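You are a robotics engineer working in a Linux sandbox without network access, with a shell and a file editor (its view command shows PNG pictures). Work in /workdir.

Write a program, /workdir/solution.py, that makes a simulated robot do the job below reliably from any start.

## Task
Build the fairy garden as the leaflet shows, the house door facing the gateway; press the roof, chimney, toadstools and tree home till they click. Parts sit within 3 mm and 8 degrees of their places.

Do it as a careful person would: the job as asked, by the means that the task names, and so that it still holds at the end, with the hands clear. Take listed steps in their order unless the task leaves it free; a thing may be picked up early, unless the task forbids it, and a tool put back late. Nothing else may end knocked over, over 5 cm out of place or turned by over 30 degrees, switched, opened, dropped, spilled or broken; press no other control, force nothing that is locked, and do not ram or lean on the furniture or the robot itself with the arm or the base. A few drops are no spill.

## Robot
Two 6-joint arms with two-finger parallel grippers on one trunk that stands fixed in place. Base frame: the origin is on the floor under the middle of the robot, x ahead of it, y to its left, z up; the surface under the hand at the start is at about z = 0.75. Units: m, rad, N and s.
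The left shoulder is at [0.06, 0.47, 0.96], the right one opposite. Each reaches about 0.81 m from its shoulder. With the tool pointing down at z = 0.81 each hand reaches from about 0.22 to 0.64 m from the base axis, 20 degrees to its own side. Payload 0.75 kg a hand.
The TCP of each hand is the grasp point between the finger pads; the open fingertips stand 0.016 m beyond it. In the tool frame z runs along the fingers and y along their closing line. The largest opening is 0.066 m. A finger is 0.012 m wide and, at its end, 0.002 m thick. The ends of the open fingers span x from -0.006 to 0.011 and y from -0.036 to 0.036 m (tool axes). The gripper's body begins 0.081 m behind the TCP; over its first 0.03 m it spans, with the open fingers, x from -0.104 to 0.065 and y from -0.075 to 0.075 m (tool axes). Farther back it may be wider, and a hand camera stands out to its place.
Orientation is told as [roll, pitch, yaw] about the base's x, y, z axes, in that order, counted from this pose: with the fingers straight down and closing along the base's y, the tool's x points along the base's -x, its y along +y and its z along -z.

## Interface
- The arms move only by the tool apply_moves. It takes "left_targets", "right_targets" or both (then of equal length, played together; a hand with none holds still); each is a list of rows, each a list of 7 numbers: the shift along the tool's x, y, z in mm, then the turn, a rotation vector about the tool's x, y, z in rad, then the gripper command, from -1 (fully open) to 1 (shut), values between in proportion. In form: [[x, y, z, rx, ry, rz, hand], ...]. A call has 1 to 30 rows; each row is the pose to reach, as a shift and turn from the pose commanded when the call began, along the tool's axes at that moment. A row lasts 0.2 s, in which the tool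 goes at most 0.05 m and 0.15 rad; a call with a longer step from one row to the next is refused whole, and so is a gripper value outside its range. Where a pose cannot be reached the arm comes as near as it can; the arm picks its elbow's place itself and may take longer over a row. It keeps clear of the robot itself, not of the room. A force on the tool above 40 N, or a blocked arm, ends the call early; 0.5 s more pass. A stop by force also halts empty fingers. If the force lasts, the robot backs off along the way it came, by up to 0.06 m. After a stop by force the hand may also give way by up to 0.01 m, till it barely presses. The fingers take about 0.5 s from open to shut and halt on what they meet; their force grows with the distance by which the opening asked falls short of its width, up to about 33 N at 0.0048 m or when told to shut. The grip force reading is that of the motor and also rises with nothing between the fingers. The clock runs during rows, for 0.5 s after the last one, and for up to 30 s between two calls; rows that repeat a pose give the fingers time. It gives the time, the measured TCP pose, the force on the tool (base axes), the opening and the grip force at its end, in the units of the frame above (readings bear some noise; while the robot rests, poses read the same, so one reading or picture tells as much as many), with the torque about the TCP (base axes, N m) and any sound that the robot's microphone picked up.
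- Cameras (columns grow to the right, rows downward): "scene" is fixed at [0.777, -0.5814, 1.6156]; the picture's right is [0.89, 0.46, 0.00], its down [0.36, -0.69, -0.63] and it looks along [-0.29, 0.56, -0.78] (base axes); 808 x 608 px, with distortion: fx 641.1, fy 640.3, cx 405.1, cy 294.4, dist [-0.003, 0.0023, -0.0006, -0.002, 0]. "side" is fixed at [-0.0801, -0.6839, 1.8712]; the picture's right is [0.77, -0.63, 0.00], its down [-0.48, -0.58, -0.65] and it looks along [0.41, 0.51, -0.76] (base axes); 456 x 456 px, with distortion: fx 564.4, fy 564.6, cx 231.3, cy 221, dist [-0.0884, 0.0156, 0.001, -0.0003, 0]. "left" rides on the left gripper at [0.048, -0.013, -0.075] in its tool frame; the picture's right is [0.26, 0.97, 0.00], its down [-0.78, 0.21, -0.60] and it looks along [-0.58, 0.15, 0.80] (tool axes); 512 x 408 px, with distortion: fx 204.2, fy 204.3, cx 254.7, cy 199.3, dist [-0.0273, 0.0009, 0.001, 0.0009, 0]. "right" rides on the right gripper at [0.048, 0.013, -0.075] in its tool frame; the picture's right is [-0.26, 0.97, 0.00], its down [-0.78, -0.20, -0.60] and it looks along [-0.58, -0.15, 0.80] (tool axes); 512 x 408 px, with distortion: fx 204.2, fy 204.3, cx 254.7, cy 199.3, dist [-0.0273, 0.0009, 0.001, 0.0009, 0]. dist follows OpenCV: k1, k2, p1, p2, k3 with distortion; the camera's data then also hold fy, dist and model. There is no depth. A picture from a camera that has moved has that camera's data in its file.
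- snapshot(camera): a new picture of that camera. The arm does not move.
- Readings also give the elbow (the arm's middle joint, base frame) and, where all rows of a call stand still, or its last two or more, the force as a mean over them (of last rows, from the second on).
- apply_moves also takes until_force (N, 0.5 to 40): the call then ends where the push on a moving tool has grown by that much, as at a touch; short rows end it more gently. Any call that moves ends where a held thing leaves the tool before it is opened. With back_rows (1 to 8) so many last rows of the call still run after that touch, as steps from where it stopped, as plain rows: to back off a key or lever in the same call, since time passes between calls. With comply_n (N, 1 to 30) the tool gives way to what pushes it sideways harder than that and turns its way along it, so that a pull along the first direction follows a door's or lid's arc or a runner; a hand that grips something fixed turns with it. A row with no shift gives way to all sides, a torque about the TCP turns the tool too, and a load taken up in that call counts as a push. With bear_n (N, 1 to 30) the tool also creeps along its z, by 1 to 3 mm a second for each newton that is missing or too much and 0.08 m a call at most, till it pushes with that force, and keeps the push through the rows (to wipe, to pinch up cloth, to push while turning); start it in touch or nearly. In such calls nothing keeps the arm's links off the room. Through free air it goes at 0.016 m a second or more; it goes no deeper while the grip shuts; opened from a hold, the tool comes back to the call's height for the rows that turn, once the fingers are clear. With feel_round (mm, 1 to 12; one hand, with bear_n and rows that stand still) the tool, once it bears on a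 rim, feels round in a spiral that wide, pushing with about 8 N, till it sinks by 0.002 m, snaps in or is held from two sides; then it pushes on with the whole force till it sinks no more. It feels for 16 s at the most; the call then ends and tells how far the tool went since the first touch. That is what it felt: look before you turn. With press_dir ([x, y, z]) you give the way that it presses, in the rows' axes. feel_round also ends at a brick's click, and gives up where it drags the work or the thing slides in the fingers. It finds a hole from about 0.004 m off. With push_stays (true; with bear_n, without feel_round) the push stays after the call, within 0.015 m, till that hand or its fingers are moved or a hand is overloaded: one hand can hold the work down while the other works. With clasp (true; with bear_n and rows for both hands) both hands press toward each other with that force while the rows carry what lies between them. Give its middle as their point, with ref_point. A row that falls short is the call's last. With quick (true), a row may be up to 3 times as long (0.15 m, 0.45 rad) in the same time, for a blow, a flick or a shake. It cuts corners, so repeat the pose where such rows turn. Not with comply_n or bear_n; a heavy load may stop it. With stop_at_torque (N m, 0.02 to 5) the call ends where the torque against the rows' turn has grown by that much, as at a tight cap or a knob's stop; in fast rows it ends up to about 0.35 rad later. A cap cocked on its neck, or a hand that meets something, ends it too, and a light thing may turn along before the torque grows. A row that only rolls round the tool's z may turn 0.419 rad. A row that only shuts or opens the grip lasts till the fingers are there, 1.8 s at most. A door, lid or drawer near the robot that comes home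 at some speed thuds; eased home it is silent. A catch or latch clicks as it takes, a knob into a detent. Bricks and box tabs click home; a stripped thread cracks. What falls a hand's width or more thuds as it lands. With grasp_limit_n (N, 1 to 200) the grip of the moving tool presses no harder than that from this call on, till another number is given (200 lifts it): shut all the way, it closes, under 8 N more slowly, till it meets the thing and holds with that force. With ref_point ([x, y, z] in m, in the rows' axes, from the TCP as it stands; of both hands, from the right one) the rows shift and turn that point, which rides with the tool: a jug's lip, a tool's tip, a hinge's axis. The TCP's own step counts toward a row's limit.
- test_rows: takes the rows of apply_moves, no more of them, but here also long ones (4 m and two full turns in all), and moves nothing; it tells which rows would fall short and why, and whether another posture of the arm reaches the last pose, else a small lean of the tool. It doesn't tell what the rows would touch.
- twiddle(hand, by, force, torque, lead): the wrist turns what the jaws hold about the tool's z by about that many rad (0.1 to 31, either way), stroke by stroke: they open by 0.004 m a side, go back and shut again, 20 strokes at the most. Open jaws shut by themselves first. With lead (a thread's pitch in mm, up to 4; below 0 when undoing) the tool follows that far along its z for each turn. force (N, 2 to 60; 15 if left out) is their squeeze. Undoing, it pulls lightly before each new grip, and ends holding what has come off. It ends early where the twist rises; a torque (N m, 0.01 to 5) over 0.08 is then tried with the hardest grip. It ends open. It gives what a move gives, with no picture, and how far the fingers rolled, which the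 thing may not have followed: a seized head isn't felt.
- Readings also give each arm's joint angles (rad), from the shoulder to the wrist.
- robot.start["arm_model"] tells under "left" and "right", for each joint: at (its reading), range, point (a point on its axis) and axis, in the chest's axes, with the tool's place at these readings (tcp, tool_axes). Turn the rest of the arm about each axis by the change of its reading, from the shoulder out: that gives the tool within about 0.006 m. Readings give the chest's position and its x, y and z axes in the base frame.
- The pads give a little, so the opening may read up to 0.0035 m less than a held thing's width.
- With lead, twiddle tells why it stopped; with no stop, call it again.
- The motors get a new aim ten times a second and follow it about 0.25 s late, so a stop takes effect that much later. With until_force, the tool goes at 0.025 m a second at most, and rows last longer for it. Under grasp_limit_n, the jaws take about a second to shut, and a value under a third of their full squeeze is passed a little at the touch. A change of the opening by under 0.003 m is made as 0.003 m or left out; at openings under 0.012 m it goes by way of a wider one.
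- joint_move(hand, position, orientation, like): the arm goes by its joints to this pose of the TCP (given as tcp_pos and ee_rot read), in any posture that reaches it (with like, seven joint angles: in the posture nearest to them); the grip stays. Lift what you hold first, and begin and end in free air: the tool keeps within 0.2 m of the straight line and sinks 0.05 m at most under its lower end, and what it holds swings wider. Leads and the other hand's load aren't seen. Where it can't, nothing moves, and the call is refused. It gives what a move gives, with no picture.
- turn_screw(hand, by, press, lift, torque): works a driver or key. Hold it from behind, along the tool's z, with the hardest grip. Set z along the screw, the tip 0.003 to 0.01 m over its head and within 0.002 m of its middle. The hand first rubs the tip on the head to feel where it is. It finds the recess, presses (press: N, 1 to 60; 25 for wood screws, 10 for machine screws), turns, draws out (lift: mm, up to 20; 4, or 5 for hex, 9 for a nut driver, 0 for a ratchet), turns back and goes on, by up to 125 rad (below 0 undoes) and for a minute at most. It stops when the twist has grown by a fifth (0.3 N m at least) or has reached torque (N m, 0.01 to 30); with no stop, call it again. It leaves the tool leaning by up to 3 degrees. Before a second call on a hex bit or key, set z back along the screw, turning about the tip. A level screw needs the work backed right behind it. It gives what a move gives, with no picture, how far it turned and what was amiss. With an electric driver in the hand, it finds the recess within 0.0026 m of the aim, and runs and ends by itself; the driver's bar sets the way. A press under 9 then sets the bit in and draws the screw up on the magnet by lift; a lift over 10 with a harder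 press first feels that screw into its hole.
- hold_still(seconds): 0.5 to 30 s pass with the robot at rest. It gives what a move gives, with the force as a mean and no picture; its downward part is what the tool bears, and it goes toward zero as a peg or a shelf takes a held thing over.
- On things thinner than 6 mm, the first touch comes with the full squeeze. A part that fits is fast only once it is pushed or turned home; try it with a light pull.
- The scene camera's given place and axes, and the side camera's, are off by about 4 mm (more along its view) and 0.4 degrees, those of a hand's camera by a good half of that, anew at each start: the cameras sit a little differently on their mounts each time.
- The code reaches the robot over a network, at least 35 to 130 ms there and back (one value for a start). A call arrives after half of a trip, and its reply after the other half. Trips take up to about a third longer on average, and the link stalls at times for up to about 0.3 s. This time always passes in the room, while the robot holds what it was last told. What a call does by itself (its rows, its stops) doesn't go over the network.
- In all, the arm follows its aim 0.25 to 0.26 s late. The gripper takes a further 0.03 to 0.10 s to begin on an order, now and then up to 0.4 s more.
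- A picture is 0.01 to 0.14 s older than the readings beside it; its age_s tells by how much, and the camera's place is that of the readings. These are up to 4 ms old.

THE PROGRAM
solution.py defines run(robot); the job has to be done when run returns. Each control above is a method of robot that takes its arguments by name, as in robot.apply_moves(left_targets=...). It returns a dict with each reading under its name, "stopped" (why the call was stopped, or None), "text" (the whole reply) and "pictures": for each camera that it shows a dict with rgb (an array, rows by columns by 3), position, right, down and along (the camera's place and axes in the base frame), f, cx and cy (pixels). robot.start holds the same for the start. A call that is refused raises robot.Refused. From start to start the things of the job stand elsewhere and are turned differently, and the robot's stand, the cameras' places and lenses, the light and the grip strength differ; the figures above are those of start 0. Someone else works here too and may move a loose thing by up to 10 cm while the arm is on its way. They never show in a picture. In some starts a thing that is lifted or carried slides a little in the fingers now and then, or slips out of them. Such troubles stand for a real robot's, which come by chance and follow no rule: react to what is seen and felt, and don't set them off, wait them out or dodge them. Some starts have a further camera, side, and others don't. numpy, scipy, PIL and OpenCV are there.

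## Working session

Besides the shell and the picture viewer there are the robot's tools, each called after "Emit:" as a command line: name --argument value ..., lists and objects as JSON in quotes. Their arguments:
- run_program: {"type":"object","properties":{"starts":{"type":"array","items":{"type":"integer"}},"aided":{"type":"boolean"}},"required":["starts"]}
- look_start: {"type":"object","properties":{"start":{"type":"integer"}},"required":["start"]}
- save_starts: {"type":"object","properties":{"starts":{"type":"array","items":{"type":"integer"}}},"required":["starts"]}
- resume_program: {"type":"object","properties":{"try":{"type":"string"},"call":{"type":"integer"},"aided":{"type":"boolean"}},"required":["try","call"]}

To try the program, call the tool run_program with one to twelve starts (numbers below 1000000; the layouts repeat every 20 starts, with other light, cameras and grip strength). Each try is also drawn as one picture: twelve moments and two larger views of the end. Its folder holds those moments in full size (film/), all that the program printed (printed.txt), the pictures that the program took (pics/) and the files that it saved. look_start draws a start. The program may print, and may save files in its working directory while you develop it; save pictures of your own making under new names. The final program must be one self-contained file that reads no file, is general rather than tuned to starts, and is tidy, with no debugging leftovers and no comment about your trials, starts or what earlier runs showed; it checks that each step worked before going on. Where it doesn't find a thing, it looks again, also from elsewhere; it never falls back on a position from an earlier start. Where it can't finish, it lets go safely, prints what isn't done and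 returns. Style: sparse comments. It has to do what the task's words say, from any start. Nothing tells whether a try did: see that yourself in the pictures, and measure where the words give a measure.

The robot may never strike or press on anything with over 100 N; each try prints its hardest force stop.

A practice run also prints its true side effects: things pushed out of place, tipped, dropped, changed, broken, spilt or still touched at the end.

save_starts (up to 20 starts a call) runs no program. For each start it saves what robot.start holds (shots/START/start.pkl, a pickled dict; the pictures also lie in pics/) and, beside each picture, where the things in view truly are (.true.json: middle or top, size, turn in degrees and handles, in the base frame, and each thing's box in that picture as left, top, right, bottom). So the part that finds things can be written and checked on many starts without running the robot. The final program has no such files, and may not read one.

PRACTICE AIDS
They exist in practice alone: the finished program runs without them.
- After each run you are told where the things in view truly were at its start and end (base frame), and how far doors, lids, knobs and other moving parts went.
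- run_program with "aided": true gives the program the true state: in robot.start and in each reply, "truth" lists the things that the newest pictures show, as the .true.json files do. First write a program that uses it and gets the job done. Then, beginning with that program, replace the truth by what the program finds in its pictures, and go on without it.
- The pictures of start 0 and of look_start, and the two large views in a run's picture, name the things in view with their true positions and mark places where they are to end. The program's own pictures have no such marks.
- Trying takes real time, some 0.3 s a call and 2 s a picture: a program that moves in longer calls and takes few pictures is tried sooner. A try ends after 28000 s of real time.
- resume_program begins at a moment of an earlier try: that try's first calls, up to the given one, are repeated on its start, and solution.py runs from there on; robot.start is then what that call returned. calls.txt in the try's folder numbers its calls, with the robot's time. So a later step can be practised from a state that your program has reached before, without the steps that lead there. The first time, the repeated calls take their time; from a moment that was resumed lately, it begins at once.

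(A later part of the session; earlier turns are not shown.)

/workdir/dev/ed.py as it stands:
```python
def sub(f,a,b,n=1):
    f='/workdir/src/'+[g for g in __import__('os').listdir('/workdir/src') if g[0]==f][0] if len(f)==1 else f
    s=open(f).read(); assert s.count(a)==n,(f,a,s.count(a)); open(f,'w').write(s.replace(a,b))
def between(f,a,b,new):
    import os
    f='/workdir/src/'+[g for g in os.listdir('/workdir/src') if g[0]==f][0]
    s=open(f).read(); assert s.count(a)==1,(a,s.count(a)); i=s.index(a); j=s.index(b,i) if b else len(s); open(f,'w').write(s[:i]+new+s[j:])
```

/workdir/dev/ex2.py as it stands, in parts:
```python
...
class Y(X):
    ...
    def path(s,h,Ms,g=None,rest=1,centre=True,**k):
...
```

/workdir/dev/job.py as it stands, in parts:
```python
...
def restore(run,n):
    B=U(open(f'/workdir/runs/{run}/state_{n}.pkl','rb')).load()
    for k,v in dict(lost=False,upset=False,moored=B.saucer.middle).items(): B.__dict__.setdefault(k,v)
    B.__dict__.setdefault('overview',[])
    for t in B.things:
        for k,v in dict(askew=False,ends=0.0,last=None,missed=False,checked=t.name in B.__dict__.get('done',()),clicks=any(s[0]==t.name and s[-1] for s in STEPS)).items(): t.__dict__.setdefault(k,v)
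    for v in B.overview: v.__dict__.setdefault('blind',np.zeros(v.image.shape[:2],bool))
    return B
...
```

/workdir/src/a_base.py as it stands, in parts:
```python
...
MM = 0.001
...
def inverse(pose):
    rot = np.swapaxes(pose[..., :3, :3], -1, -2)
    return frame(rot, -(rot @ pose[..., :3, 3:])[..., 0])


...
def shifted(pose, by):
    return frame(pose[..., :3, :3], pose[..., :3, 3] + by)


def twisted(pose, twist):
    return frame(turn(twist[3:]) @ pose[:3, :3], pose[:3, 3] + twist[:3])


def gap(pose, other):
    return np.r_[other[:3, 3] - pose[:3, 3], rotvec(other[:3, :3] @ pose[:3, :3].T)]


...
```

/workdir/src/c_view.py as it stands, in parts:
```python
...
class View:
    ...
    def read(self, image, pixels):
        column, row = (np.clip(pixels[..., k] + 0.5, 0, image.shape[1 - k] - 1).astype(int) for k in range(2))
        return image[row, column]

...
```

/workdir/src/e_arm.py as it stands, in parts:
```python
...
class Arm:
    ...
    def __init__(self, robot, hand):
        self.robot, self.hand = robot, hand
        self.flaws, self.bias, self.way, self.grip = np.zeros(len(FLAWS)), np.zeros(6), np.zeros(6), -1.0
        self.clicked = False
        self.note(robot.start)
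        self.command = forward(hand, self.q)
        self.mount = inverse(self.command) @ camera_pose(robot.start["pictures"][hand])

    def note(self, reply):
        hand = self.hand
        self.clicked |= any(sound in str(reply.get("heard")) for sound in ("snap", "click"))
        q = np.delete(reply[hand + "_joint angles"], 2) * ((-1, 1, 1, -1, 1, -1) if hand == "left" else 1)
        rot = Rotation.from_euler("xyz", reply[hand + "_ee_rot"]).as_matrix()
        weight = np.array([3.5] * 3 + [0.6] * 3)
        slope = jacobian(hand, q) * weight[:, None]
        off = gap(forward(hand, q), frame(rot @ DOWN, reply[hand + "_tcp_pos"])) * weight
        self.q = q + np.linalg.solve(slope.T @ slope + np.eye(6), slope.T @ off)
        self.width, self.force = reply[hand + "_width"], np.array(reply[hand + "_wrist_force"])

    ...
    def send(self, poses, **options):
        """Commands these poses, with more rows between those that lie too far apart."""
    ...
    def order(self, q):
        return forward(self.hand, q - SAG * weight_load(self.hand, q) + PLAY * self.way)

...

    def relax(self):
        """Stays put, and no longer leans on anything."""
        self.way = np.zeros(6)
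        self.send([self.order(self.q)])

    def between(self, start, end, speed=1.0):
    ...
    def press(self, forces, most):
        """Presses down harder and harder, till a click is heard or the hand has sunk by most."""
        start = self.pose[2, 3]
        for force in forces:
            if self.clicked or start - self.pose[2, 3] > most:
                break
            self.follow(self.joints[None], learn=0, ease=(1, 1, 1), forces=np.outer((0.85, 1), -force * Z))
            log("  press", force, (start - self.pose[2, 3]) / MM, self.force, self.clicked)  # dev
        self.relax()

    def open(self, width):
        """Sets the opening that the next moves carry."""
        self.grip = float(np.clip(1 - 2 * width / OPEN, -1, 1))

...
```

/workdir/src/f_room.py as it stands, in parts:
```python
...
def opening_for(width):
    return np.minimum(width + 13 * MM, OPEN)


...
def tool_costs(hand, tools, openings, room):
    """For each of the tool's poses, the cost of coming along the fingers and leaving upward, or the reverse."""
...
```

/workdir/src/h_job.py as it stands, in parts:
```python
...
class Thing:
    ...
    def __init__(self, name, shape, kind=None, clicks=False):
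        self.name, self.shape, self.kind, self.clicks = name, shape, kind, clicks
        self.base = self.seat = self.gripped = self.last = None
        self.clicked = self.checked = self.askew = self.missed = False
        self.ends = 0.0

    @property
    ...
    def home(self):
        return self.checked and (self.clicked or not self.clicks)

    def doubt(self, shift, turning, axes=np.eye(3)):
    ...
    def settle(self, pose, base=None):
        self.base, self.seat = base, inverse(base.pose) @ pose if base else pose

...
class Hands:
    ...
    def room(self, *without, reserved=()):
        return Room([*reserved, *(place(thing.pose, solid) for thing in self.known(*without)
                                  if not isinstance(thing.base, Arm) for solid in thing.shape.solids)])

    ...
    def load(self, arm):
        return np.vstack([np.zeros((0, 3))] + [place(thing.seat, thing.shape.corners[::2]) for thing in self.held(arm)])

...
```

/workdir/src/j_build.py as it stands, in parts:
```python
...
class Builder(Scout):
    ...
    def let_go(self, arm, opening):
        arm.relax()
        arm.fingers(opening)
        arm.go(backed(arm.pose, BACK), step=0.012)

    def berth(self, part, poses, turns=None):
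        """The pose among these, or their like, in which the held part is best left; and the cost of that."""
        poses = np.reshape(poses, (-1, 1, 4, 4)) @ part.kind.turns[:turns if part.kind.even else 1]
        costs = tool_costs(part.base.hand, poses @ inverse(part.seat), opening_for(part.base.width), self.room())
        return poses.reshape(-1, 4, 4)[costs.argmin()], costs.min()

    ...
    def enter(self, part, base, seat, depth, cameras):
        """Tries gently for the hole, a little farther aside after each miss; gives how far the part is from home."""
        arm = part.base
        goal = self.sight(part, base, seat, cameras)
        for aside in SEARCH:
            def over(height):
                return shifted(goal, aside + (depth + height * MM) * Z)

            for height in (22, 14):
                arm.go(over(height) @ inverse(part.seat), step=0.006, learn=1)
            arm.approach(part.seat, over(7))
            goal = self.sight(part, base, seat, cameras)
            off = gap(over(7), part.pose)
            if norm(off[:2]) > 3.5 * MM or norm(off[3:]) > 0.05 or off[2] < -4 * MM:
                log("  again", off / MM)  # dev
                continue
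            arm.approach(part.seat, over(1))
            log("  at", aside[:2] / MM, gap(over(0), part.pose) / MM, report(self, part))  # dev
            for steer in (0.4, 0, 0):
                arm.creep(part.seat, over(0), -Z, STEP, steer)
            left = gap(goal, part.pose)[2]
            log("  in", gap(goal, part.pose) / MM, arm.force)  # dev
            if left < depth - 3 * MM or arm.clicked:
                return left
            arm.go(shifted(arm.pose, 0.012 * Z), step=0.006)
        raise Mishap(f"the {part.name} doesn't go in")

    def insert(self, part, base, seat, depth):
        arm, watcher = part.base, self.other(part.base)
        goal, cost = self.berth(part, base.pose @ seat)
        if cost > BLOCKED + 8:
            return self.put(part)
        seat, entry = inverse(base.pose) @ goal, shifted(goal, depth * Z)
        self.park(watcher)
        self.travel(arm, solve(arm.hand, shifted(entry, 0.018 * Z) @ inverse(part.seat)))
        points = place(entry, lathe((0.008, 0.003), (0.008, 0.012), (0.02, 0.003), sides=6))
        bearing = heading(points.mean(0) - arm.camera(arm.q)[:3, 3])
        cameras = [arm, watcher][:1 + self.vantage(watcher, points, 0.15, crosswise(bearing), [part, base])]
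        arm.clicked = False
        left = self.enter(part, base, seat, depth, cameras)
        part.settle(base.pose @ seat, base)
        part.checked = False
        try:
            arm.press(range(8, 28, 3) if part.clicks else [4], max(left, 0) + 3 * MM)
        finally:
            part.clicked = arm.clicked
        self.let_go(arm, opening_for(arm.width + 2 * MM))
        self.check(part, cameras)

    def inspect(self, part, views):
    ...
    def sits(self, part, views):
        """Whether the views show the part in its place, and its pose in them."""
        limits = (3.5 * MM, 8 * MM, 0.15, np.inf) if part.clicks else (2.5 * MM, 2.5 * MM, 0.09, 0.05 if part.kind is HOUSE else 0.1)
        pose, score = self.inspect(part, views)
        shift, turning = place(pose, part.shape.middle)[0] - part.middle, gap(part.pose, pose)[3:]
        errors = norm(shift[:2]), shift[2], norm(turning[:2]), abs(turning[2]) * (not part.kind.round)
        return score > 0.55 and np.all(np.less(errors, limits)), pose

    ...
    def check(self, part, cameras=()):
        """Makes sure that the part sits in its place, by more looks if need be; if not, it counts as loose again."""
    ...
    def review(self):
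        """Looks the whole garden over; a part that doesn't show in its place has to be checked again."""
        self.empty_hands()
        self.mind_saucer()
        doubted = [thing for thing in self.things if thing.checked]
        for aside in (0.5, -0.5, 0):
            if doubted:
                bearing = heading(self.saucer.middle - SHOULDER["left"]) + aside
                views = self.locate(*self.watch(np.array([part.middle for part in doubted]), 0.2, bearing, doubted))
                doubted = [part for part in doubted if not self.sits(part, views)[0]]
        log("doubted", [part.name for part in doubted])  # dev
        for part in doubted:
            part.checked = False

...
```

```bash
cd /workdir && cat src/i_scout.py
```

```text
# ---------------------------------------------------------------- knowing where things are

# the left hand's round over the table, which the right hand mirrors: x, y, z, azimuth, tilt
ROUND = np.array([(0.38, 0.36, 0.92, -1.2, -0.4), (0.38, 0.12, 0.92, -0.8, -0.4), (0.38, 0.2, 0.98, 0, -0.4),
                  (0.5, 0.2, 0.92, 0.8, -0.4), (0.5, 0.36, 0.92, 0.4, -0.4), (0.56, 0.44, 0.92, 0.4, -0.2),
                  (0.62, 0.2, 0.92, 0, 0.4), (0.62, 0.2, 0.92, -0.8, 0.4)])
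PLAINEST_FIRST = ["roof", "red cap", "square stone", "three-sided stone", "flower pot", "tree", "house", "round stone",
                  "block", "orange cap", "chimney", "tall stalk", "short stalk", *RACKED]
COMBED = box((0.3, 0.5, 0.68), np.arange(-0.4, 0.6, 0.19), [TABLE])
PLAIN, SURE, LIKELY = 1.15, 0.85, 0.6
ARM_DOUBT = 1.8 * MM, 0.005


def grounded(shape, pose):
    return shifted(pose, (TABLE - place(pose, shape.corners)[:, 2].min()) * Z)


def door_votes(view, pose, others):
    """For each turn of the house by 2 degrees, how well the blue door and the windows' dark frames show on its wall."""
    degrees, heights = np.meshgrid(np.arange(0, 360, 2), np.arange(18, 47))
    aside = 180 - np.abs(180 - degrees)
    across, up = (aside - 62) / 2.4, heights - 34.7
    frames = (np.hypot(across, up) < 5.9) & ((np.hypot(across, up) > 4.6) | (np.minimum(np.abs(across), np.abs(up)) < 0.5))
    points, normals = house_wall(degrees.ravel(), heights.ravel())
    points, normals = place(pose, points * MM), normals @ pose[:3, :3].T
    pixels, facing = view.project(points), np.sum(unit(view.eye - points) * normals, 1)
    shown = np.interp(facing, (0.15, 0.45), (0, 1)) * view.inside(pixels) * ~screened(view.eye, points, view.screens + others)
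    wall, shown = np.log(view.sample(pixels.reshape(*degrees.shape, 2)).clip(0) + 5), shown.reshape(degrees.shape)
    blue = wall[..., 2] - wall[..., 0]
    blue = np.clip((blue - np.percentile(blue[shown >= shown.max() / 2], 30)) / 0.4 - 0.5, 0, 1)
    lines = np.clip(cv2.morphologyEx(wall[..., 0], cv2.MORPH_BLACKHAT, np.ones((5, 5))) / 0.4, 0, 1)
    lines, frames = (cv2.GaussianBlur(np.float32(each), (0, 0), 1) for each in (lines, frames))
    pairs = ((aside < 19) & (heights < 42), 2 * blue - 1), (6 * frames, lines - 0.35 * frames.max())
    return sum(np.array([np.sum(np.roll(pattern, k, 1) * shown * seen) for k in range(180)]) for pattern, seen in pairs)


class Scout(Hands):
    def __init__(self, robot):
        super().__init__(robot)
        shapes = {"saucer": SAUCER, "rack": RACK, "leaflet": LEAFLET}
        self.named = {name: Thing(name, shape) for name, shape in shapes.items()}
        self.named["block"] = Thing("block", BLOCK.shape, BLOCK)
        self.named.update({name: Thing(name, kind.shape, kind, clicks) for name, kind, *_, clicks in STEPS})
        self.things = list(self.named.values())
        self.saucer, self.rack = self.named["saucer"], self.named["rack"]
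        for name, spot in RACKED.items():
            self.named[name].base, self.named[name].seat = self.rack, spot
        self.sightings, self.marks, self.overview = [], [], []
        self.lost = self.astray = True

    def learn(self, view, fit, moved=False):
        """Calibrates the arms by one more sighting of the saucer."""
        if fit is None or fit.score < 0.6 or fit.count < 50:
            return False
        if moved:
            self.marks.append(frame(about(Z, heading(fit.pose[:3, 0])), np.r_[fit.pose[:2, 3], TABLE]))
        self.sightings.append((view.arm.hand, view.readings, len(self.marks) - 1, inverse(fit.pose) @ view.pose,
                               sighting_weight(view, fit)))
        self.marks = calibrate(self.arms, self.sightings, self.marks)
        self.saucer.settle(self.marks[-1])
        return True

    def garden(self):
        """The saucer with the parts that sit in it."""
        return Group([(SAUCER, np.eye(4))] + [(thing.shape, inverse(self.saucer.pose) @ thing.pose)
                                              for thing in self.known(self.saucer) if thing.root is self.saucer])

    def fit_saucer(self, view, shift, turning):
        pose, others = self.saucer.pose, self.others(*(thing for thing in self.things if thing.root is self.saucer))
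        fit = seek(self.garden(), pose, camera_spread(view, pose, shift, turning), [view], others)
        fitted(self.saucer, [view], pose, fit)  # dev
        return fit

    def sweep(self, arm):
        side, views = 1 if arm.hand == "left" else -1, []
        arm.open(OPEN)
        arm.bias = np.zeros(6)
        for x, y, z, azimuth, tilt in ROUND * (1, side, 1, side, 1):
            arm.swing(pointing([x, y, z], azimuth, tilt))
            views.append(self.look(arm))
        arm.swing(forward(arm.hand, PARKED[arm.hand]))
        return views

    def survey(self):
        """Both hands look over the whole table; calibrates them and finds everything that lies loose."""
        views, moved = [], True
        for arm in self.arms.values():
            self.park(arm)
        for arm in self.arms.values():
            own = self.sweep(arm)
            fit, first = find_saucer(own, self.garden())
            if self.learn(first, fit, moved):
                moved = False
                for view in sorted(own, key=lambda view: norm(view.eye - self.saucer.middle)):
                    self.renew(view)
                    if view is not first:
                        self.learn(view, self.fit_saucer(view, 0.004, 0.025))
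            views += own
        if moved:
            raise Mishap("the saucer isn't to be seen")
        for view in views:
            self.renew(view)
        loose = [self.named[name] for name in PLAINEST_FIRST if self.named[name].base is None]
        for thing in loose:
            thing.lose()
        self.find_fixtures(views)
        self.overview, self.lost, self.astray = views, False, False
        self.find_loose(loose)
        missing = [thing for thing in loose if thing.seat is None and thing.kind is not BLOCK]
        if missing:
            self.overview += self.comb(sorted(COMBED, key=lambda spot: spot[1]))
            self.find_loose(missing)

    def comb(self, spots):
        """A look down on each of the spots, from the left and the right in turn."""
        views = []
        for k, spot in enumerate(spots):
            arm = self.nearest(spot)
            self.park(self.other(arm))
            dislike = sloping(1.15, heading(spot - SHOULDER[arm.hand]) + 0.7 * (-1) ** k)
            if self.vantage(arm, spot + lathe((0.05, 0.03), sides=6), 0.22, dislike):
                views.append(self.look(arm))
        return views

    def find_loose(self, loose):
        """Finds these parts where they lie on the table, and takes a closer look where there is doubt."""
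        survey, doubtful = Survey(self.overview, self.others()), []
        for thing in loose:
            leads = [(rating, pose) for rating, pose in survey.find(thing.kind, self.others()) if rating > LIKELY]
            for rating, pose in leads[:1]:
                log("found", thing.name, rating, pose[:3, 3] / MM, np.degrees(np.arccos(pose[2, 2])), *(r for r, _ in leads[1:2]))  # dev
                thing.askew = False
                if thing.kind is not BLOCK or rating > SURE:
                    thing.settle(grounded(thing.shape, pose))
                if thing.kind is not BLOCK and (rating < SURE or rating < PLAIN and len(leads) > 1 and rating < leads[1][0] + 0.25):
                    doubtful.append((thing, leads))
        block, roof = self.named["block"], self.named["roof"]
        if block.seat is None and roof.seat is not None and roof.base is None:
            block.settle(frame(pos=np.r_[roof.middle[:2], TABLE]))
        for thing, leads in doubtful:
            self.follow_up(thing, leads)

    def follow_up(self, part, leads):
        for rating, pose in leads[:3]:
            part.settle(pose)
            if rating > LIKELY and self.study(part):
                return
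        part.settle(None)

    def rummage(self, part, views, count, also=()):
        """Leads to a part that may lean on something, or lie on the lawn or the rack."""
        others = self.others(part, self.saucer, self.rack)
        survey = Survey(views, others, supports=[(thing.shape, thing.pose) for thing in (self.saucer, self.rack)])
        leads = survey.find(part.kind, others, count, True, also)
        log("rummage", part.name, *(x for r, p in leads[:3] for x in (r, place(p, part.shape.middle)[0] / MM, np.degrees(np.arccos(p[2, 2])))))  # dev
        return leads

    def search(self, part):
        """Looks for a part that has gone astray: round the spot where it was last, then everywhere."""
        if part.last is not None:
            views = self.comb(part.last * (1, 1, 0) + level(polygon(0.04, 4), TABLE))
            self.follow_up(part, self.rummage(part, views, 4) if views else [])
        if part.seat is None:
            self.survey()
        if part.seat is None:
            self.follow_up(part, self.rummage(part, self.overview, 6))
        if part.seat is None:
            raise Mishap(f"the {part.name} isn't to be seen")

    def find_fixtures(self, views):
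        """Finds the rack, the leaflet and whatever large things stand about."""
        others = [(thing.shape, thing.pose) for thing in self.known() if thing.root is self.saucer]
        survey = Survey(views, others, 0.015)
        laden = rack_shape(*(place(thing.seat, piece) for thing in self.things if thing.base is self.rack for piece in thing.shape.pieces))
        for thing, fit in ((self.rack, find_rack(survey, laden, others)), (self.named["leaflet"], find_leaflet(survey, others))):
            log(thing.name, fit and fit.score)  # dev
            if fit and fit.score > (0.3 if thing.seat is None else 0.5):
                thing.settle(grounded(thing.shape, fit.pose))
            elif thing.seat is None:
                raise Mishap(f"the {thing.name} isn't to be seen")
        self.things = list(self.named.values())
        for shape in survey.clutter(self.others()):
            self.things.append(Thing("clutter", shape))
            self.things[-1].settle(frame(pos=TABLE * Z))

    def circle_saucer(self):
        """Both hands look at the saucer from several sides, which finds it anew and calibrates them there."""
        moved = True
        for arm in (arm for arm in self.arms.values() if not self.held(arm)):
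            self.park(self.other(arm))
            arm.bias = np.zeros(6)
            for aside, elevation, distance in ((0, 1.2, 0.28), (1.1, 0.9, 0.2), (0.5, 0.6, 0.2), (-0.5, 0.7, 0.18), (-1.1, 1.0, 0.22)):
                dislike = sloping(elevation, heading(self.saucer.middle - SHOULDER[arm.hand]) + aside)
                if self.vantage(arm, place(self.saucer.pose, lathe((80, LAWN), sides=6) * MM), distance, dislike, [self.saucer]):
                    view = self.look(arm)
                    fit = find_saucer([view], self.garden())[0] if moved else self.fit_saucer(view, 0.004, 0.02)
                    moved = not self.learn(view, fit, moved) and moved
        self.lost = self.astray = moved
        if moved:
            raise Mishap("the saucer isn't where it was")

    def locate(self, *arms):
        """A picture by each arm, whose place is corrected by the saucer in it; the saucer may have crept, too."""
        for arm in arms:
            arm.bias = np.zeros(6)
        views, found = [self.look(arm) for arm in arms], {}
        for view in views:
            fit = self.fit_saucer(view, 0.002, 0.008)
            if fit.score < 0.6:
                fit = max(fit, self.fit_saucer(view, 0.005, 0.02), key=lambda fit: fit.score - 0.02 * fit.surprise)
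            if fit.score > 0.45 and fit.count > 20:
                found[view] = fit.pose
        if not found:
            self.astray = True
            raise Mishap("the saucer isn't where it was")
        crept = np.mean([gap(self.saucer.pose, pose) for pose in found.values()], 0)
        self.saucer.settle(twisted(self.saucer.pose, crept * (0.2, 0.2, 0, 0, 0, 0.2)))
        for view, pose in found.items():
            view.arm.correct(self.saucer.pose @ inverse(pose))
            self.renew(view)
        return views

    def triangulate(self, views, doubts):
        """Fits the garden, the doubted things and the arms to the views at once; gives each thing's pose and score."""
        garden = [thing for thing in self.known() if thing.root is self.saucer]
        doubts = {**{thing: thing.doubt(0.5, 0.7) * (thing is not self.saucer) for thing in garden}, **doubts}
        owners, terms, scores = [view.arm for view in views] + list(doubts), [], dict.fromkeys(doubts, 0)
        for view, (thing, doubt) in product(views, doubts.items()):
            pose, others, blocks = thing.pose, self.others(thing), {thing: doubt}
            if len(view.outline(thing.shape, pose, others, thing.shape.detail)[0]) < 15:
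                continue
            for arm, sign in ((view.arm, -1), (thing.base, 1)):
                if isinstance(arm, Arm):
                    blocks[arm] = blocks.get(arm, 0) + sign * spread(*ARM_DOUBT, (arm.pose - pose)[:3, 3])
            basis = np.hstack([blocks.get(owner, np.zeros((6, 6))) for owner in owners])
            fit = seek(thing.shape, pose, basis, [view], others)
            fitted(thing, [view], pose, fit)  # dev
            scores[thing] = max(scores[thing], fit.score * min(1, fit.count / 30))
            if fit.score > 0.5:
                terms.append((basis, gap(pose, fit.pose), firmness(thing.shape, fit, view.eye)))
        x = fuse(*map(np.array, zip(*terms))) if terms else np.zeros(6 * len(owners))
        x = dict(zip(owners, x.reshape(-1, 6)))
        for view in views:
            view.arm.correct(twisted(view.arm.pose, spread(*ARM_DOUBT) @ x[view.arm]) @ inverse(view.arm.pose))
            self.renew(view)
        return {thing: (twisted(thing.pose, doubt @ x[thing]), scores[thing]) for thing, doubt in doubts.items()}

    def regain(self, part, views):
        """Searches for a held part that may have turned or slid between the fingers."""
        arm, others, before = part.base, self.others(part), part.gripped
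        pad, axes = arm.pose @ frame(pos=(PAD, 0, TIP - 4 * MM)), arm.pose[:3, :3]
        poses = pad @ frame(about(Y, np.radians(np.arange(-60, 61, 4)))) @ inverse(pad) @ part.pose
        paints = [likeness(tinted(view, bare(view, self.others())), part.kind.colours) for view in views]
        found = scan(part.shape, poses, views, others, shifts(0.01, 0.00125)[:, (0, 2, 1)] @ axes.T, paints)
        fits = [self.refit(part, views, (1, 0.7, 1), (1, 2, 1), axes, pose) for pose in [part.pose] + [pose for _, pose in found[:4]]]
        ratings = [fit.score + scan(part.shape, [fit.pose], views, others, shifts(MM, MM), paints)[0][0] for fit in fits]
        log("  regain", *ratings, gap(part.pose, fits[np.argmax(ratings)].pose) @ np.kron(np.eye(2), axes) / MM)  # dev
        if max(ratings) > ratings[0] + 0.05:
            part.settle(fits[np.argmax(ratings)].pose, arm)
            part.gripped = part.seat
        return part.gripped is not before

    def freedom(self, thing):
        """By how many degrees a loose thing's tilt and heading may be off."""
        if thing.kind in (ROOF, TREE) or thing.askew:
            return 5, 5, 5 * (thing.kind is not ROOF)
        return 0.5, 0.5, 5 if thing.kind is None or thing.kind.period(thing.pose) else 0

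    def study(self, part):
        """Looks closely at a loose part, from more sides if need be, and brings it and its neighbours up to date."""
        arm, views, best = self.nearest(part.middle), [], (0, None, None)
        bearing, before = heading(part.middle - SHOULDER[arm.hand]), part.pose
        self.park(self.other(arm))
        for distance, elevation, azimuth in ((0.14, 1.2, None), (0.21, 1.3, None), (0.15, 0.85, bearing + 1), (0.15, 0.85, bearing - 1)):
            if best[0] > PLAIN or not self.vantage(arm, part.corners[::3], distance, sloping(elevation, azimuth), [part]):
                continue
            view, others = self.look(arm), self.others(part)
            views.append(view)
            self.refresh_around(part, view)
            found = [(rating, norm(place(pose, part.shape.middle)[0] - part.middle) > 0.025, pose)
                     for rating, pose in Survey([view], others).find(part.kind, others, 3)]
            log("study", part.name, *(f"{r:.2f}/{norm(place(p, part.shape.middle)[0] - part.middle) / MM:.0f}" for r, _, p in found[:5]))  # dev
            rating, moved, pose = max(found, key=lambda option: option[0] - 0.25 * option[1], default=(0, False, None))
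            if rating - 0.25 * moved > max(SURE, best[0]):
                part.settle(pose)
                best = (SURE if moved else rating), pose, view
        leads = self.rummage(part, views, 2, [part.middle]) if views and best[0] < PLAIN else []
        part.askew = bool(leads) and leads[0][0] > max(SURE, best[0] + 0.12)
        if not part.askew and best[0] < SURE:
            part.lose()
            return False
        part.settle(leads[0][1] if part.askew else best[1])
        self.examine(arm, part, views[-1] if part.askew else best[2], before)
        return True

    def refresh_around(self, part, view):
        for thing in self.known(part):
            near = norm((thing.middle - part.middle)[:2]) < thing.shape.radius + 0.08
            if near and thing.base is None and not thing.askew and (thing.kind or thing is self.rack):
                fit = self.refit(thing, [view], (5, 5, 1.5), (0.5, 0.5, self.freedom(thing)[2] if thing.kind else 1))
                if fit.score > 0.55 and fit.count > 30:
                    thing.settle(grounded(thing.shape, fit.pose))

    def examine(self, arm, part, view, before):
        """Fits a part closely, and finds out what doesn't show at a glance: a stalk's ends, the door, what the roof stands on."""
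        if not part.askew:
            part.settle(self.refit(part, [view], (2, 2, 2), self.freedom(part)).pose)
            sight, lift = part.middle - view.eye, part.corners[:, 2].min() - TABLE
            part.settle(shifted(part.pose, -lift * sight / sight[2]))
        if part.kind in STALKS:
            along = part.pose[:3, 2] @ before[:3, 2]
            part.ends *= np.sign(along) * (abs(along) > 0.9)
            self.tell_ends(part, [view])
            for aside in (1.57, -1.57, 0.8):
                dislike = sloping(0.9, heading(part.pose[:3, 2]) + aside)
                if part.ends < 0.1 and self.vantage(arm, part.corners[::3], 0.115, dislike, [part]):
                    self.tell_ends(part, [self.look(arm)])
        elif part.kind is HOUSE:
            self.find_door(arm, part, view)
        elif part.kind is ROOF:
            self.find_pedestal(arm, part)

    def tell_ends(self, stalk, views):
        """Adds to the evidence on which end is the foot; true if that has changed."""
        for view in views:
            fit = self.refit(stalk, [view], (2, 2, 2), (2, 2, 3))
            fits = [self.refit(stalk, [view], (0.5, 0.5, 0.5), (1, 1, 1), pose=pose) for pose in (fit.pose, stalk.reversed(fit.pose))]
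            stalk.ends += (fits[0].score - fits[1].score) * (fit.count > 40)
            log("  ends", stalk.ends, *(fit.score for fit in fits))  # dev
        swapped, stalk.ends = stalk.ends < 0, abs(stalk.ends)
        if swapped:
            stalk.settle(stalk.reversed(stalk.pose), stalk.base)
        return swapped

    def find_pedestal(self, arm, roof):
        """If the roof may stand on its block, looks under it for the way that the block is turned."""
        block = self.named["block"]
        if block.seat is None or norm((block.middle - roof.middle)[:2]) < 0.02:
            foot = roof.pose[:3, 3] * (1, 1, 0) + TABLE * Z
            if self.vantage(arm, foot + lathe((0.02, 0.008), sides=6), 0.14, sloping(0.4), [roof, block]):
                view = self.look(arm)
                seen = self.refit(roof, [view], (3, 3, 7), (1, 1, 0)).pose
                others = self.others(roof, block) + [(roof.shape, seen)]
                paints = [likeness(tinted(view, bare(view, others)), BLOCK.colours)]
                poses = yawed(seen[:3, 3], frame(pos=-9 * MM * Z), 0.06, np.pi / 2)
                score, pose = scan(PEDESTAL, poses, [view], others, shifts(0.002, 0.001), paints)[0]
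                log("pedestal", score, np.degrees(heading(pose[:3, 0])), seen[:3, 3] / MM, foot / MM)  # dev
                if score > 0.25:
                    block.shape = PEDESTAL
                    block.settle(frame(pose[:3, :3], foot))
                    roof.settle(frame(pos=foot + 9 * MM * Z))

    def door_turn(self, house, pose, views):
        """By how much the house is turned from this pose, or None if its wall doesn't tell."""
        spots = [self.refit(house, [view], (4, 4, 3), (1, 1, 0), pose=pose).pose for view in views]
        votes = sum(door_votes(view, spot, self.others(house)) for view, spot in zip(views, spots))
        best = votes.argmax()
        log("  door", 2 * best, votes[best], np.roll(votes, -best)[8:-7].max())  # dev
        return wrap(np.radians(2 * best)) if votes[best] > np.roll(votes, -best)[8:-7].max() + 25 else None

    def find_door(self, arm, house, view):
        views, first = [view], heading(house.middle - view.eye)
        for aside in (0, 1.5, -1.5, 3):
            if self.vantage(arm, house.corners[::3], 0.15, sloping(0.75, first + aside), [house]):
                views.append(self.look(arm))
                angle = self.door_turn(house, house.pose, views)
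                if angle is not None:
                    turned = house.pose @ frame(about(Z, angle))
                    return house.settle(self.refit(house, views[-1:], (2, 2, 1), (0.3, 0.3, 2), pose=turned).pose)
```

```bash
cd /workdir && python - <<'E'
import pickle,numpy as np,glob,re
for run in "027_start71 028_start65 028_start71 031_start73".split():
    s,L=pickle.load(open(f'/workdir/runs/{run}/log.pkl','rb'))
    i=[k for k,c in enumerate(L) if 'pop' in str(c['r'].get('heard'))][0]
    print(run)
    for k in range(i-3,i+5):
        c=L[k]; r=c['r']
        for h in ('left','right'):
            if h+'_targets' in c['k']: print(' ',k,h[0],np.round(c['k'][h+'_targets'][-1][:3],0),(np.array(r[h+'_tcp_pos'])*1000).round(1),r[h+'_wrist_force'],r[h+'_width'],r.get('heard') or '')
    T=[c['r']['truth'] for c in L if c['r'].get('truth')][-1]
    print('  ',[(t['name'][:5],t['centre'][2],t['foot_top_z'],t['tilt']) for t in T if t['name'] in('tall stalk','red toadstool cap','short stalk')])
print([t for t in T if t['name']=='tall stalk'])
E
```

```text
027_start71
  466 r [1. 0. 3.] [413.3   3.9 844.1] [-1.5, -1.8, 0.4] 0.0387 
  467 r [ 0. -0.  3.] [414.2   4.6 842.7] [0.6, 0.1, 0.9] 0.0387 
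  468 r [ 1. -0.  3.] [414.5   4.5 842.2] [-1.7, -3.9, 3.7] 0.0387 
  469 r [ 1. -0.  3.] [415.2   4.7 839.4] [-0.7, -1.6, 6.2] 0.0387 pop
  470 r [ 6.  1. 10.] [415.    4.4 839.1] [-3.1, -3.8, 11.6] 0.0387 
  471 r [ 4. -0.  6.] [414.7   4.1 838.1] [-2.9, -4.0, 13.1] 0.0387 snap
  472 r [-11.  -1. -24.] [414.6   4.  838.2] [1.4, 3.2, 1.6] 0.0387 
  473 r [ 0.  0. -0.] [414.4   3.9 838.2] [0.7, -0.5, 1.2] 0.0387 
   [('tall ', 0.799, [0.772, 0.826], 0), ('red t', 0.83, [0.82, 0.841], 0), ('short', 0.79, [0.772, 0.808], 0)]
028_start65
  547 r [ 1. -0.  3.] [421.9 -27.  841.3] [-1.8, -3.1, 6.4] 0.0387 
  548 r [10. -1.  9.] [421.6 -27.5 840.2] [-0.3, 1.3, 9.7] 0.0387 snap
  549 r [-16.   2. -20.] [421.5 -27.6 840.4] [-0.5, 0.4, -2.6] 0.0387 
  550 r [ 0.  0. -0.] [421.2 -27.9 840.4] [-2.0, -2.4, -1.5] 0.0387 pop
  551 r [0. 0. 0.] [420.4 -28.6 840.3] [-2.3, -1.9, -0.7] 0.0539 snap
  552 r [  1.  -1. -44.] [415.1 -37.5 876.6] [3.8, 2.8, -1.6] 0.0539 
   [('tall ', 0.799, [0.772, 0.826], 0), ('red t', 0.83, [0.82, 0.841], 0), ('short', 0.79, [0.772, 0.808], 0)]
028_start71
  514 r [ 1. -0.  3.] [415.9   5.3 839.3] [0.8, 0.0, 8.1] 0.0387 
  515 r [ 7. -3. 11.] [415.8   4.7 838.2] [-1.8, -1.6, 11.8] 0.0387 snap
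  516 r [-13.   3. -23.] [415.7   4.6 838.4] [-3.8, -4.7, -2.9] 0.0387 
  517 r [ 0. -0. -0.] [415.8   4.7 838.4] [-0.6, -0.5, -0.3] 0.0387 pop
  518 r [0. 0. 0.] [415.9   5.2 842.3] [-3.5, -4.4, -0.4] 0.0538 snap
  519 r [ -6.  -2. -52.] [ 4.139e+02 -6.000e-01  8.799e+02] [2.4, 2.4, -2.1] 0.0538 
   [('tall ', 0.799, [0.771, 0.826], 0), ('red t', 0.83, [0.82, 0.841], 0), ('short', 0.79, [0.772, 0.808], 0)]
031_start73
  671 r [1. 0. 3.] [440.5 -17.7 837.2] [-0.9, -1.9, 2.0] 0.0389 
  672 r [ 1. -0.  3.] [441.3 -17.2 837. ] [-0.8, -1.4, 3.3] 0.0389 
  673 r [ 9. -3. 11.] [441.3 -17.8 835.5] [-1.6, -2.6, 9.9] 0.0389 snap
  674 r [-13.   1. -22.] [441.5 -18.1 835.6] [2.7, 1.9, -0.4] 0.0389 pop
  675 r [ 0. -0. -0.] [441.5 -18.1 835.7] [-1.1, -0.2, -0.6] 0.0389 
  676 r [0. 0. 0.] [441.9 -18.4 835.7] [-0.9, -1.2, -0.1] 0.054 snap
  677 r [ -4.  -4. -49.] [438.  -23.7 873.5] [1.1, 0.8, -2.0] 0.054 
   [('tall ', 0.799, [0.772, 0.826], 0), ('red t', 0.83, [0.82, 0.841], 0), ('short', 0.79, [0.772, 0.808], 0)]
[{'name': 'tall stalk', 'centre': [0.44, -0.02, 0.799], 'size': [0.015, 0.015, 0.054], 'yaw': 177.0, 'tilt': 0, 'foot_top_z': [0.772, 0.826]}]
```

```bash
cd /workdir && python - <<'E'
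import sys; sys.path.insert(0,'dev')
from ed import *
sub('e','''        self.clicked = False
        self.note(robot.start)''','''        self.clicks = 0
        self.note(robot.start)''')
sub('e','''        hand = self.hand
        self.clicked |= any(sound in str(reply.get("heard")) for sound in ("snap", "click"))
''','''        hand, heard = self.hand, str(reply.get("heard"))
        self.clicks += heard.count("snap") + heard.count("click") - heard.count("pop")
''')
between('e','''    def relax(self):''','''    def between(''','''    def relax(self):
        """Stays put, and leans on things no harder than the joints' friction does."""
        self.send([twisted(self.command, gap(self.command, self.order(self.q)) / 2), self.order(self.q)])

''')
sub('e','''            if self.clicked or start''','''            if self.clicks > 0 or start''')
sub('e','''self.force, self.clicked)  # dev
        self.relax()
''','''self.force, self.clicks)  # dev
''')
sub('j','''            if left < depth - 3 * MM or arm.clicked:''','''            if left < depth - 3 * MM or arm.clicks > 0:''')
sub('j','''        arm.clicked = False
        left = self.enter(part, base, seat, depth, cameras)
        part.settle(base.pose @ seat, base)
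        part.checked = False
        try:
            arm.press(range(8, 28, 3) if part.clicks else [4], max(left, 0) + 3 * MM)
        finally:
            part.clicked = arm.clicked
        self.let_go(arm, opening_for(arm.width + 2 * MM))
        self.check(part, cameras)
''','''        arm.clicks = 0
        left = self.enter(part, base, seat, depth, cameras)
        part.settle(base.pose @ seat, base)
        part.checked, part.pressed = False, 0
        arm.press(range(8, 28, 3) if part.clicks else [4], max(left, 0) + 3 * MM)
        self.let_go(arm, opening_for(arm.width + 2 * MM))
        part.clicked = arm.clicks > 0
        self.check(part, cameras)
''')
sub('j','''        arm.clicked = False
        try:
            arm.press(range(8, 33, 4), 6 * MM)
        finally:
            part.clicked = arm.clicked
        self.let_go(arm, 0.007)
        self.check(part, [arm])
''','''        arm.clicks, part.checked = 0, False
        arm.press(range(8, 33, 4), 8 * MM)
        self.let_go(arm, 0.007)
        part.clicked, part.pressed = arm.clicks > 0, part.pressed + 1
        self.check(part, [arm])
''')
sub('j','''        limits = (3.5 * MM, 8 * MM, 0.15, np.inf) if part.clicks else''','''        proud = 2.5 * MM if part.pressed > 1 and not part.clicked else 8 * MM
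        limits = (3.5 * MM, proud, 0.15, np.inf) if part.clicks else''')
sub('h','''        self.ends = 0.0
''','''        self.ends, self.pressed = 0.0, 0
''')
sub('h','''        return self.checked and (self.clicked or not self.clicks)
''','''        """A part that stays silent under two hard presses and is seen right down had clicked before."""
        return self.checked and (self.clicked or not self.clicks or self.pressed > 1)
''')
sub('j','''        costs = tool_costs(part.base.hand, poses @ inverse(part.seat), opening_for(part.base.width), self.room())
''','''        tools = shifted(poses, 2 * MM * Z) @ inverse(part.seat)
        costs = tool_costs(part.base.hand, tools, opening_for(part.base.width), self.room())
''')
sub('j','''        doubted = [thing for thing in self.things if thing.checked]
''','''        capped = [thing.base for thing in self.things if thing.checked and thing.base.kind in STALKS]
        doubted = [thing for thing in self.things if thing.checked and thing not in capped]
''')
sub('/workdir/dev/job.py',"dict(askew=False,ends=0.0,","dict(askew=False,ends=0.0,pressed=0,")
sub('/workdir/dev/job.py',"    for v in B.overview:","    for a in B.arms.values(): a.__dict__.setdefault('clicks',0)\n    for v in B.overview:")
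E
grep -n "arm.clicked\|self.clicked" src/*.py; cat > dev/assemble.py <<'E'
import glob,re
out=''.join(open(f).read() for f in sorted(glob.glob('/workdir/src/[a-z]_*.py')))
out='\n'.join(l for l in out.split('\n') if not l.rstrip().endswith('# dev'))
open('/workdir/final.py','w').write(out); compile(out,'final','exec'); print(len(out.split('\n')),'lines; longest',max(map(len,out.split('\n'))))
E
python dev/assemble.py; grep -n "log(\|looked\|fitted(\|checkpoint\|report(" final.py | grep -v "np.log"; python -m pyflakes final.py 2>&1 | head; cat dev/sm.py | head -30; sed -n 14,140p src/a_base.py
```

```text
src/h_job.py:11:        self.clicked = self.checked = self.askew = self.missed = False
src/h_job.py:25:        return self.checked and (self.clicked or not self.clicks or self.pressed > 1)
2289 lines; longest 139
python3.13: No module named pyflakes
# summary of runs: sm.py prefix
import sys,glob,re
for d in sorted(glob.glob(f'/workdir/runs/{sys.argv[1]}*')):
    L=open(d+'/dev.txt').read().split('\n'); out=[]; cur=None
    for l in L:
        t=l[10:].strip()
        if t.startswith('====='): cur=[t[6:t.index(' clock')].replace(' stone','').replace('three-sided','tri').replace('flower ',''),0,'']; out.append(cur)
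        elif cur is None: cur=['begin',0,'']; out.append(cur)
        if t.startswith('in ['): cur[1]+=1
        if t.startswith('put '): cur[2]+='p'
        if t.startswith('again'): cur[2]+='a'
        if t.startswith('left False') and cur[0].split()[-1] in('roof','chimney','stalk','cap','tree'): cur[2]+='!'
        if t.startswith('MISHAP'): cur[2]+=f' <{l[:4].strip()} {t[7:50]}>'
        if t.startswith('CRASH'): cur[2]+=' CRASH '+L[-3][:100]+L[-4][:100]
        if t.startswith('JUDGE'): cur[2]+=' | '+t[6:].replace(' | undone []','')
        if t.startswith('doubted [\''): cur[2]+=' '+t
        if t.startswith('END'): cur[2]+=' | '+t[4:]
    print(d.split('/')[-1],', '.join(f'{a}{" "+str(n) if n!=1 else ""}{" "+s if s else ""}' for a,n,s in out if n!=1 or s).replace('review 0','').replace('the ',''))
MM = 0.001
TABLE = 0.75
HANDS = ("left", "right")
X, Y, Z = np.eye(3)


# ---------------------------------------------------------------- poses

def frame(rot=None, pos=(0, 0, 0)):
    rot, pos = np.eye(3) if rot is None else rot, np.asarray(pos, float)
    out = np.zeros(np.broadcast_shapes(rot.shape[:-2], pos.shape[:-1]) + (4, 4))
    out[..., :3, :3], out[..., :3, 3], out[..., 3, 3] = rot, pos, 1
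    return out


def about(axis, angle):
    cross = np.cross(np.eye(3), axis)
    angle = np.asarray(angle, float)[..., None, None]
    return np.eye(3) + np.sin(angle) * cross + (1 - np.cos(angle)) * (cross @ cross)


def turn(vector):
    return Rotation.from_rotvec(vector).as_matrix()


def rotvec(rot):
    return Rotation.from_matrix(rot).as_rotvec()


def inverse(pose):
    rot = np.swapaxes(pose[..., :3, :3], -1, -2)
    return frame(rot, -(rot @ pose[..., :3, 3:])[..., 0])


def place(pose, points):
    return points @ np.swapaxes(pose[..., :3, :3], -1, -2) + pose[..., None, :3, 3]


def shifted(pose, by):
    return frame(pose[..., :3, :3], pose[..., :3, 3] + by)


def twisted(pose, twist):
    return frame(turn(twist[3:]) @ pose[:3, :3], pose[:3, 3] + twist[:3])


def gap(pose, other):
    return np.r_[other[:3, 3] - pose[:3, 3], rotvec(other[:3, :3] @ pose[:3, :3].T)]


def norm(vectors):
    return np.linalg.norm(vectors, axis=-1)


def unit(vectors):
    return vectors / np.maximum(norm(vectors), 1e-12)[..., None]


def heading(vector):
    return np.arctan2(vector[..., 1], vector[..., 0])


def wrap(angle):
    return (angle + np.pi) % (2 * np.pi) - np.pi


def spread(shift, turning, pivot=(0, 0, 0), axes=np.eye(3)):
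    """Columns: the twists of one standard deviation along and about the axes, turning about the pivot."""
    shifts, turns = axes * shift, axes * turning
    return np.block([[shifts, np.cross(pivot, turns.T).T], [np.zeros((3, 3)), turns]])


# ---------------------------------------------------------------- kinematics

UPPER, FORE, PALM, BEND = 0.30585, 0.3, 0.19974, 0.19595
SHOULDER = {"left": np.array([0.06, 0.47, 0.96]), "right": np.array([0.06, -0.47, 0.96])}
DOWN = np.diag([-1.0, 1, -1])
FLANGE = about(Y, np.pi / 2)


def links(hand, q):
    """Points on the six joint axes, those axes, and the tool's pose."""
    waist = about(Z, q[..., 0])
    elbow = SHOULDER[hand] + (waist @ about(Y, q[..., 1] + BEND))[..., 2] * UPPER
    fore = waist @ about(Y, q[..., 1] + q[..., 2] - np.pi / 2)
    wrist = elbow + fore[..., 0] * FORE
    rolled = fore @ about(X, q[..., 3])
    tool = rolled @ about(Y, q[..., 4]) @ about(X, q[..., 5]) @ FLANGE
    points = np.stack([SHOULDER[hand] + 0 * elbow] * 2 + [elbow] + [wrist] * 3, -2)
    axes = np.stack([waist[..., 2], waist[..., 1], waist[..., 1], fore[..., 0], rolled[..., 1], tool[..., 2]], -2)
    return points, axes, frame(tool, wrist + tool[..., 2] * PALM)


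def forward(hand, q):
    return links(hand, q)[2]


def jacobian(hand, q):
    points, axes, tool = links(hand, q)
    return np.hstack([np.cross(axes, tool[:3, 3] - points), axes]).T


def solve(hand, pose):
    """Joint angles with the elbow up and the wrist unflipped; NaN out of reach."""
    wrist = pose[..., :3, 3] - pose[..., :3, 2] * PALM - SHOULDER[hand]
    reach, waist = norm(wrist), heading(wrist)
    slope = np.arccos(wrist[..., 2] / reach)
    with np.errstate(invalid="ignore"):
        upper = slope - np.arccos((UPPER ** 2 + reach ** 2 - FORE ** 2) / (2 * UPPER * reach))
        fore = slope + np.arccos((FORE ** 2 + reach ** 2 - UPPER ** 2) / (2 * FORE * reach))
    rest = about(Y, np.pi / 2 - fore) @ about(Z, -waist) @ pose[..., :3, :3] @ FLANGE.T
    return np.stack([waist, upper - BEND, fore - upper + BEND, np.arctan2(rest[..., 1, 0], -rest[..., 2, 0]),
                     np.arccos(np.clip(rest[..., 0, 0], -1, 1)), np.arctan2(rest[..., 0, 1], rest[..., 0, 2])], -1)


def pointing(position, azimuth, tilt=0.0, roll=0.0):
    return frame(about(Z, azimuth) @ about(Y, -np.asarray(tilt)) @ DOWN @ about(Z, roll), position)


def weight_load(hand, q):
    """Gravity's torque on each joint, in units of its effect on the hand alone."""
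    points, axes, tool = links(hand, q)
    palm = 0.9 * tool[..., :3, 2] - 0.15 * tool[..., :3, 0]
    fore = palm + 3.5 * axes[..., 3, :]
    whole = fore + 5.5 * unit(points[..., 2, :] - points[..., 1, :])
    return np.sum(np.cross(np.stack([palm, whole, fore, palm, palm, palm], -2), -Z) * axes, -1)
```

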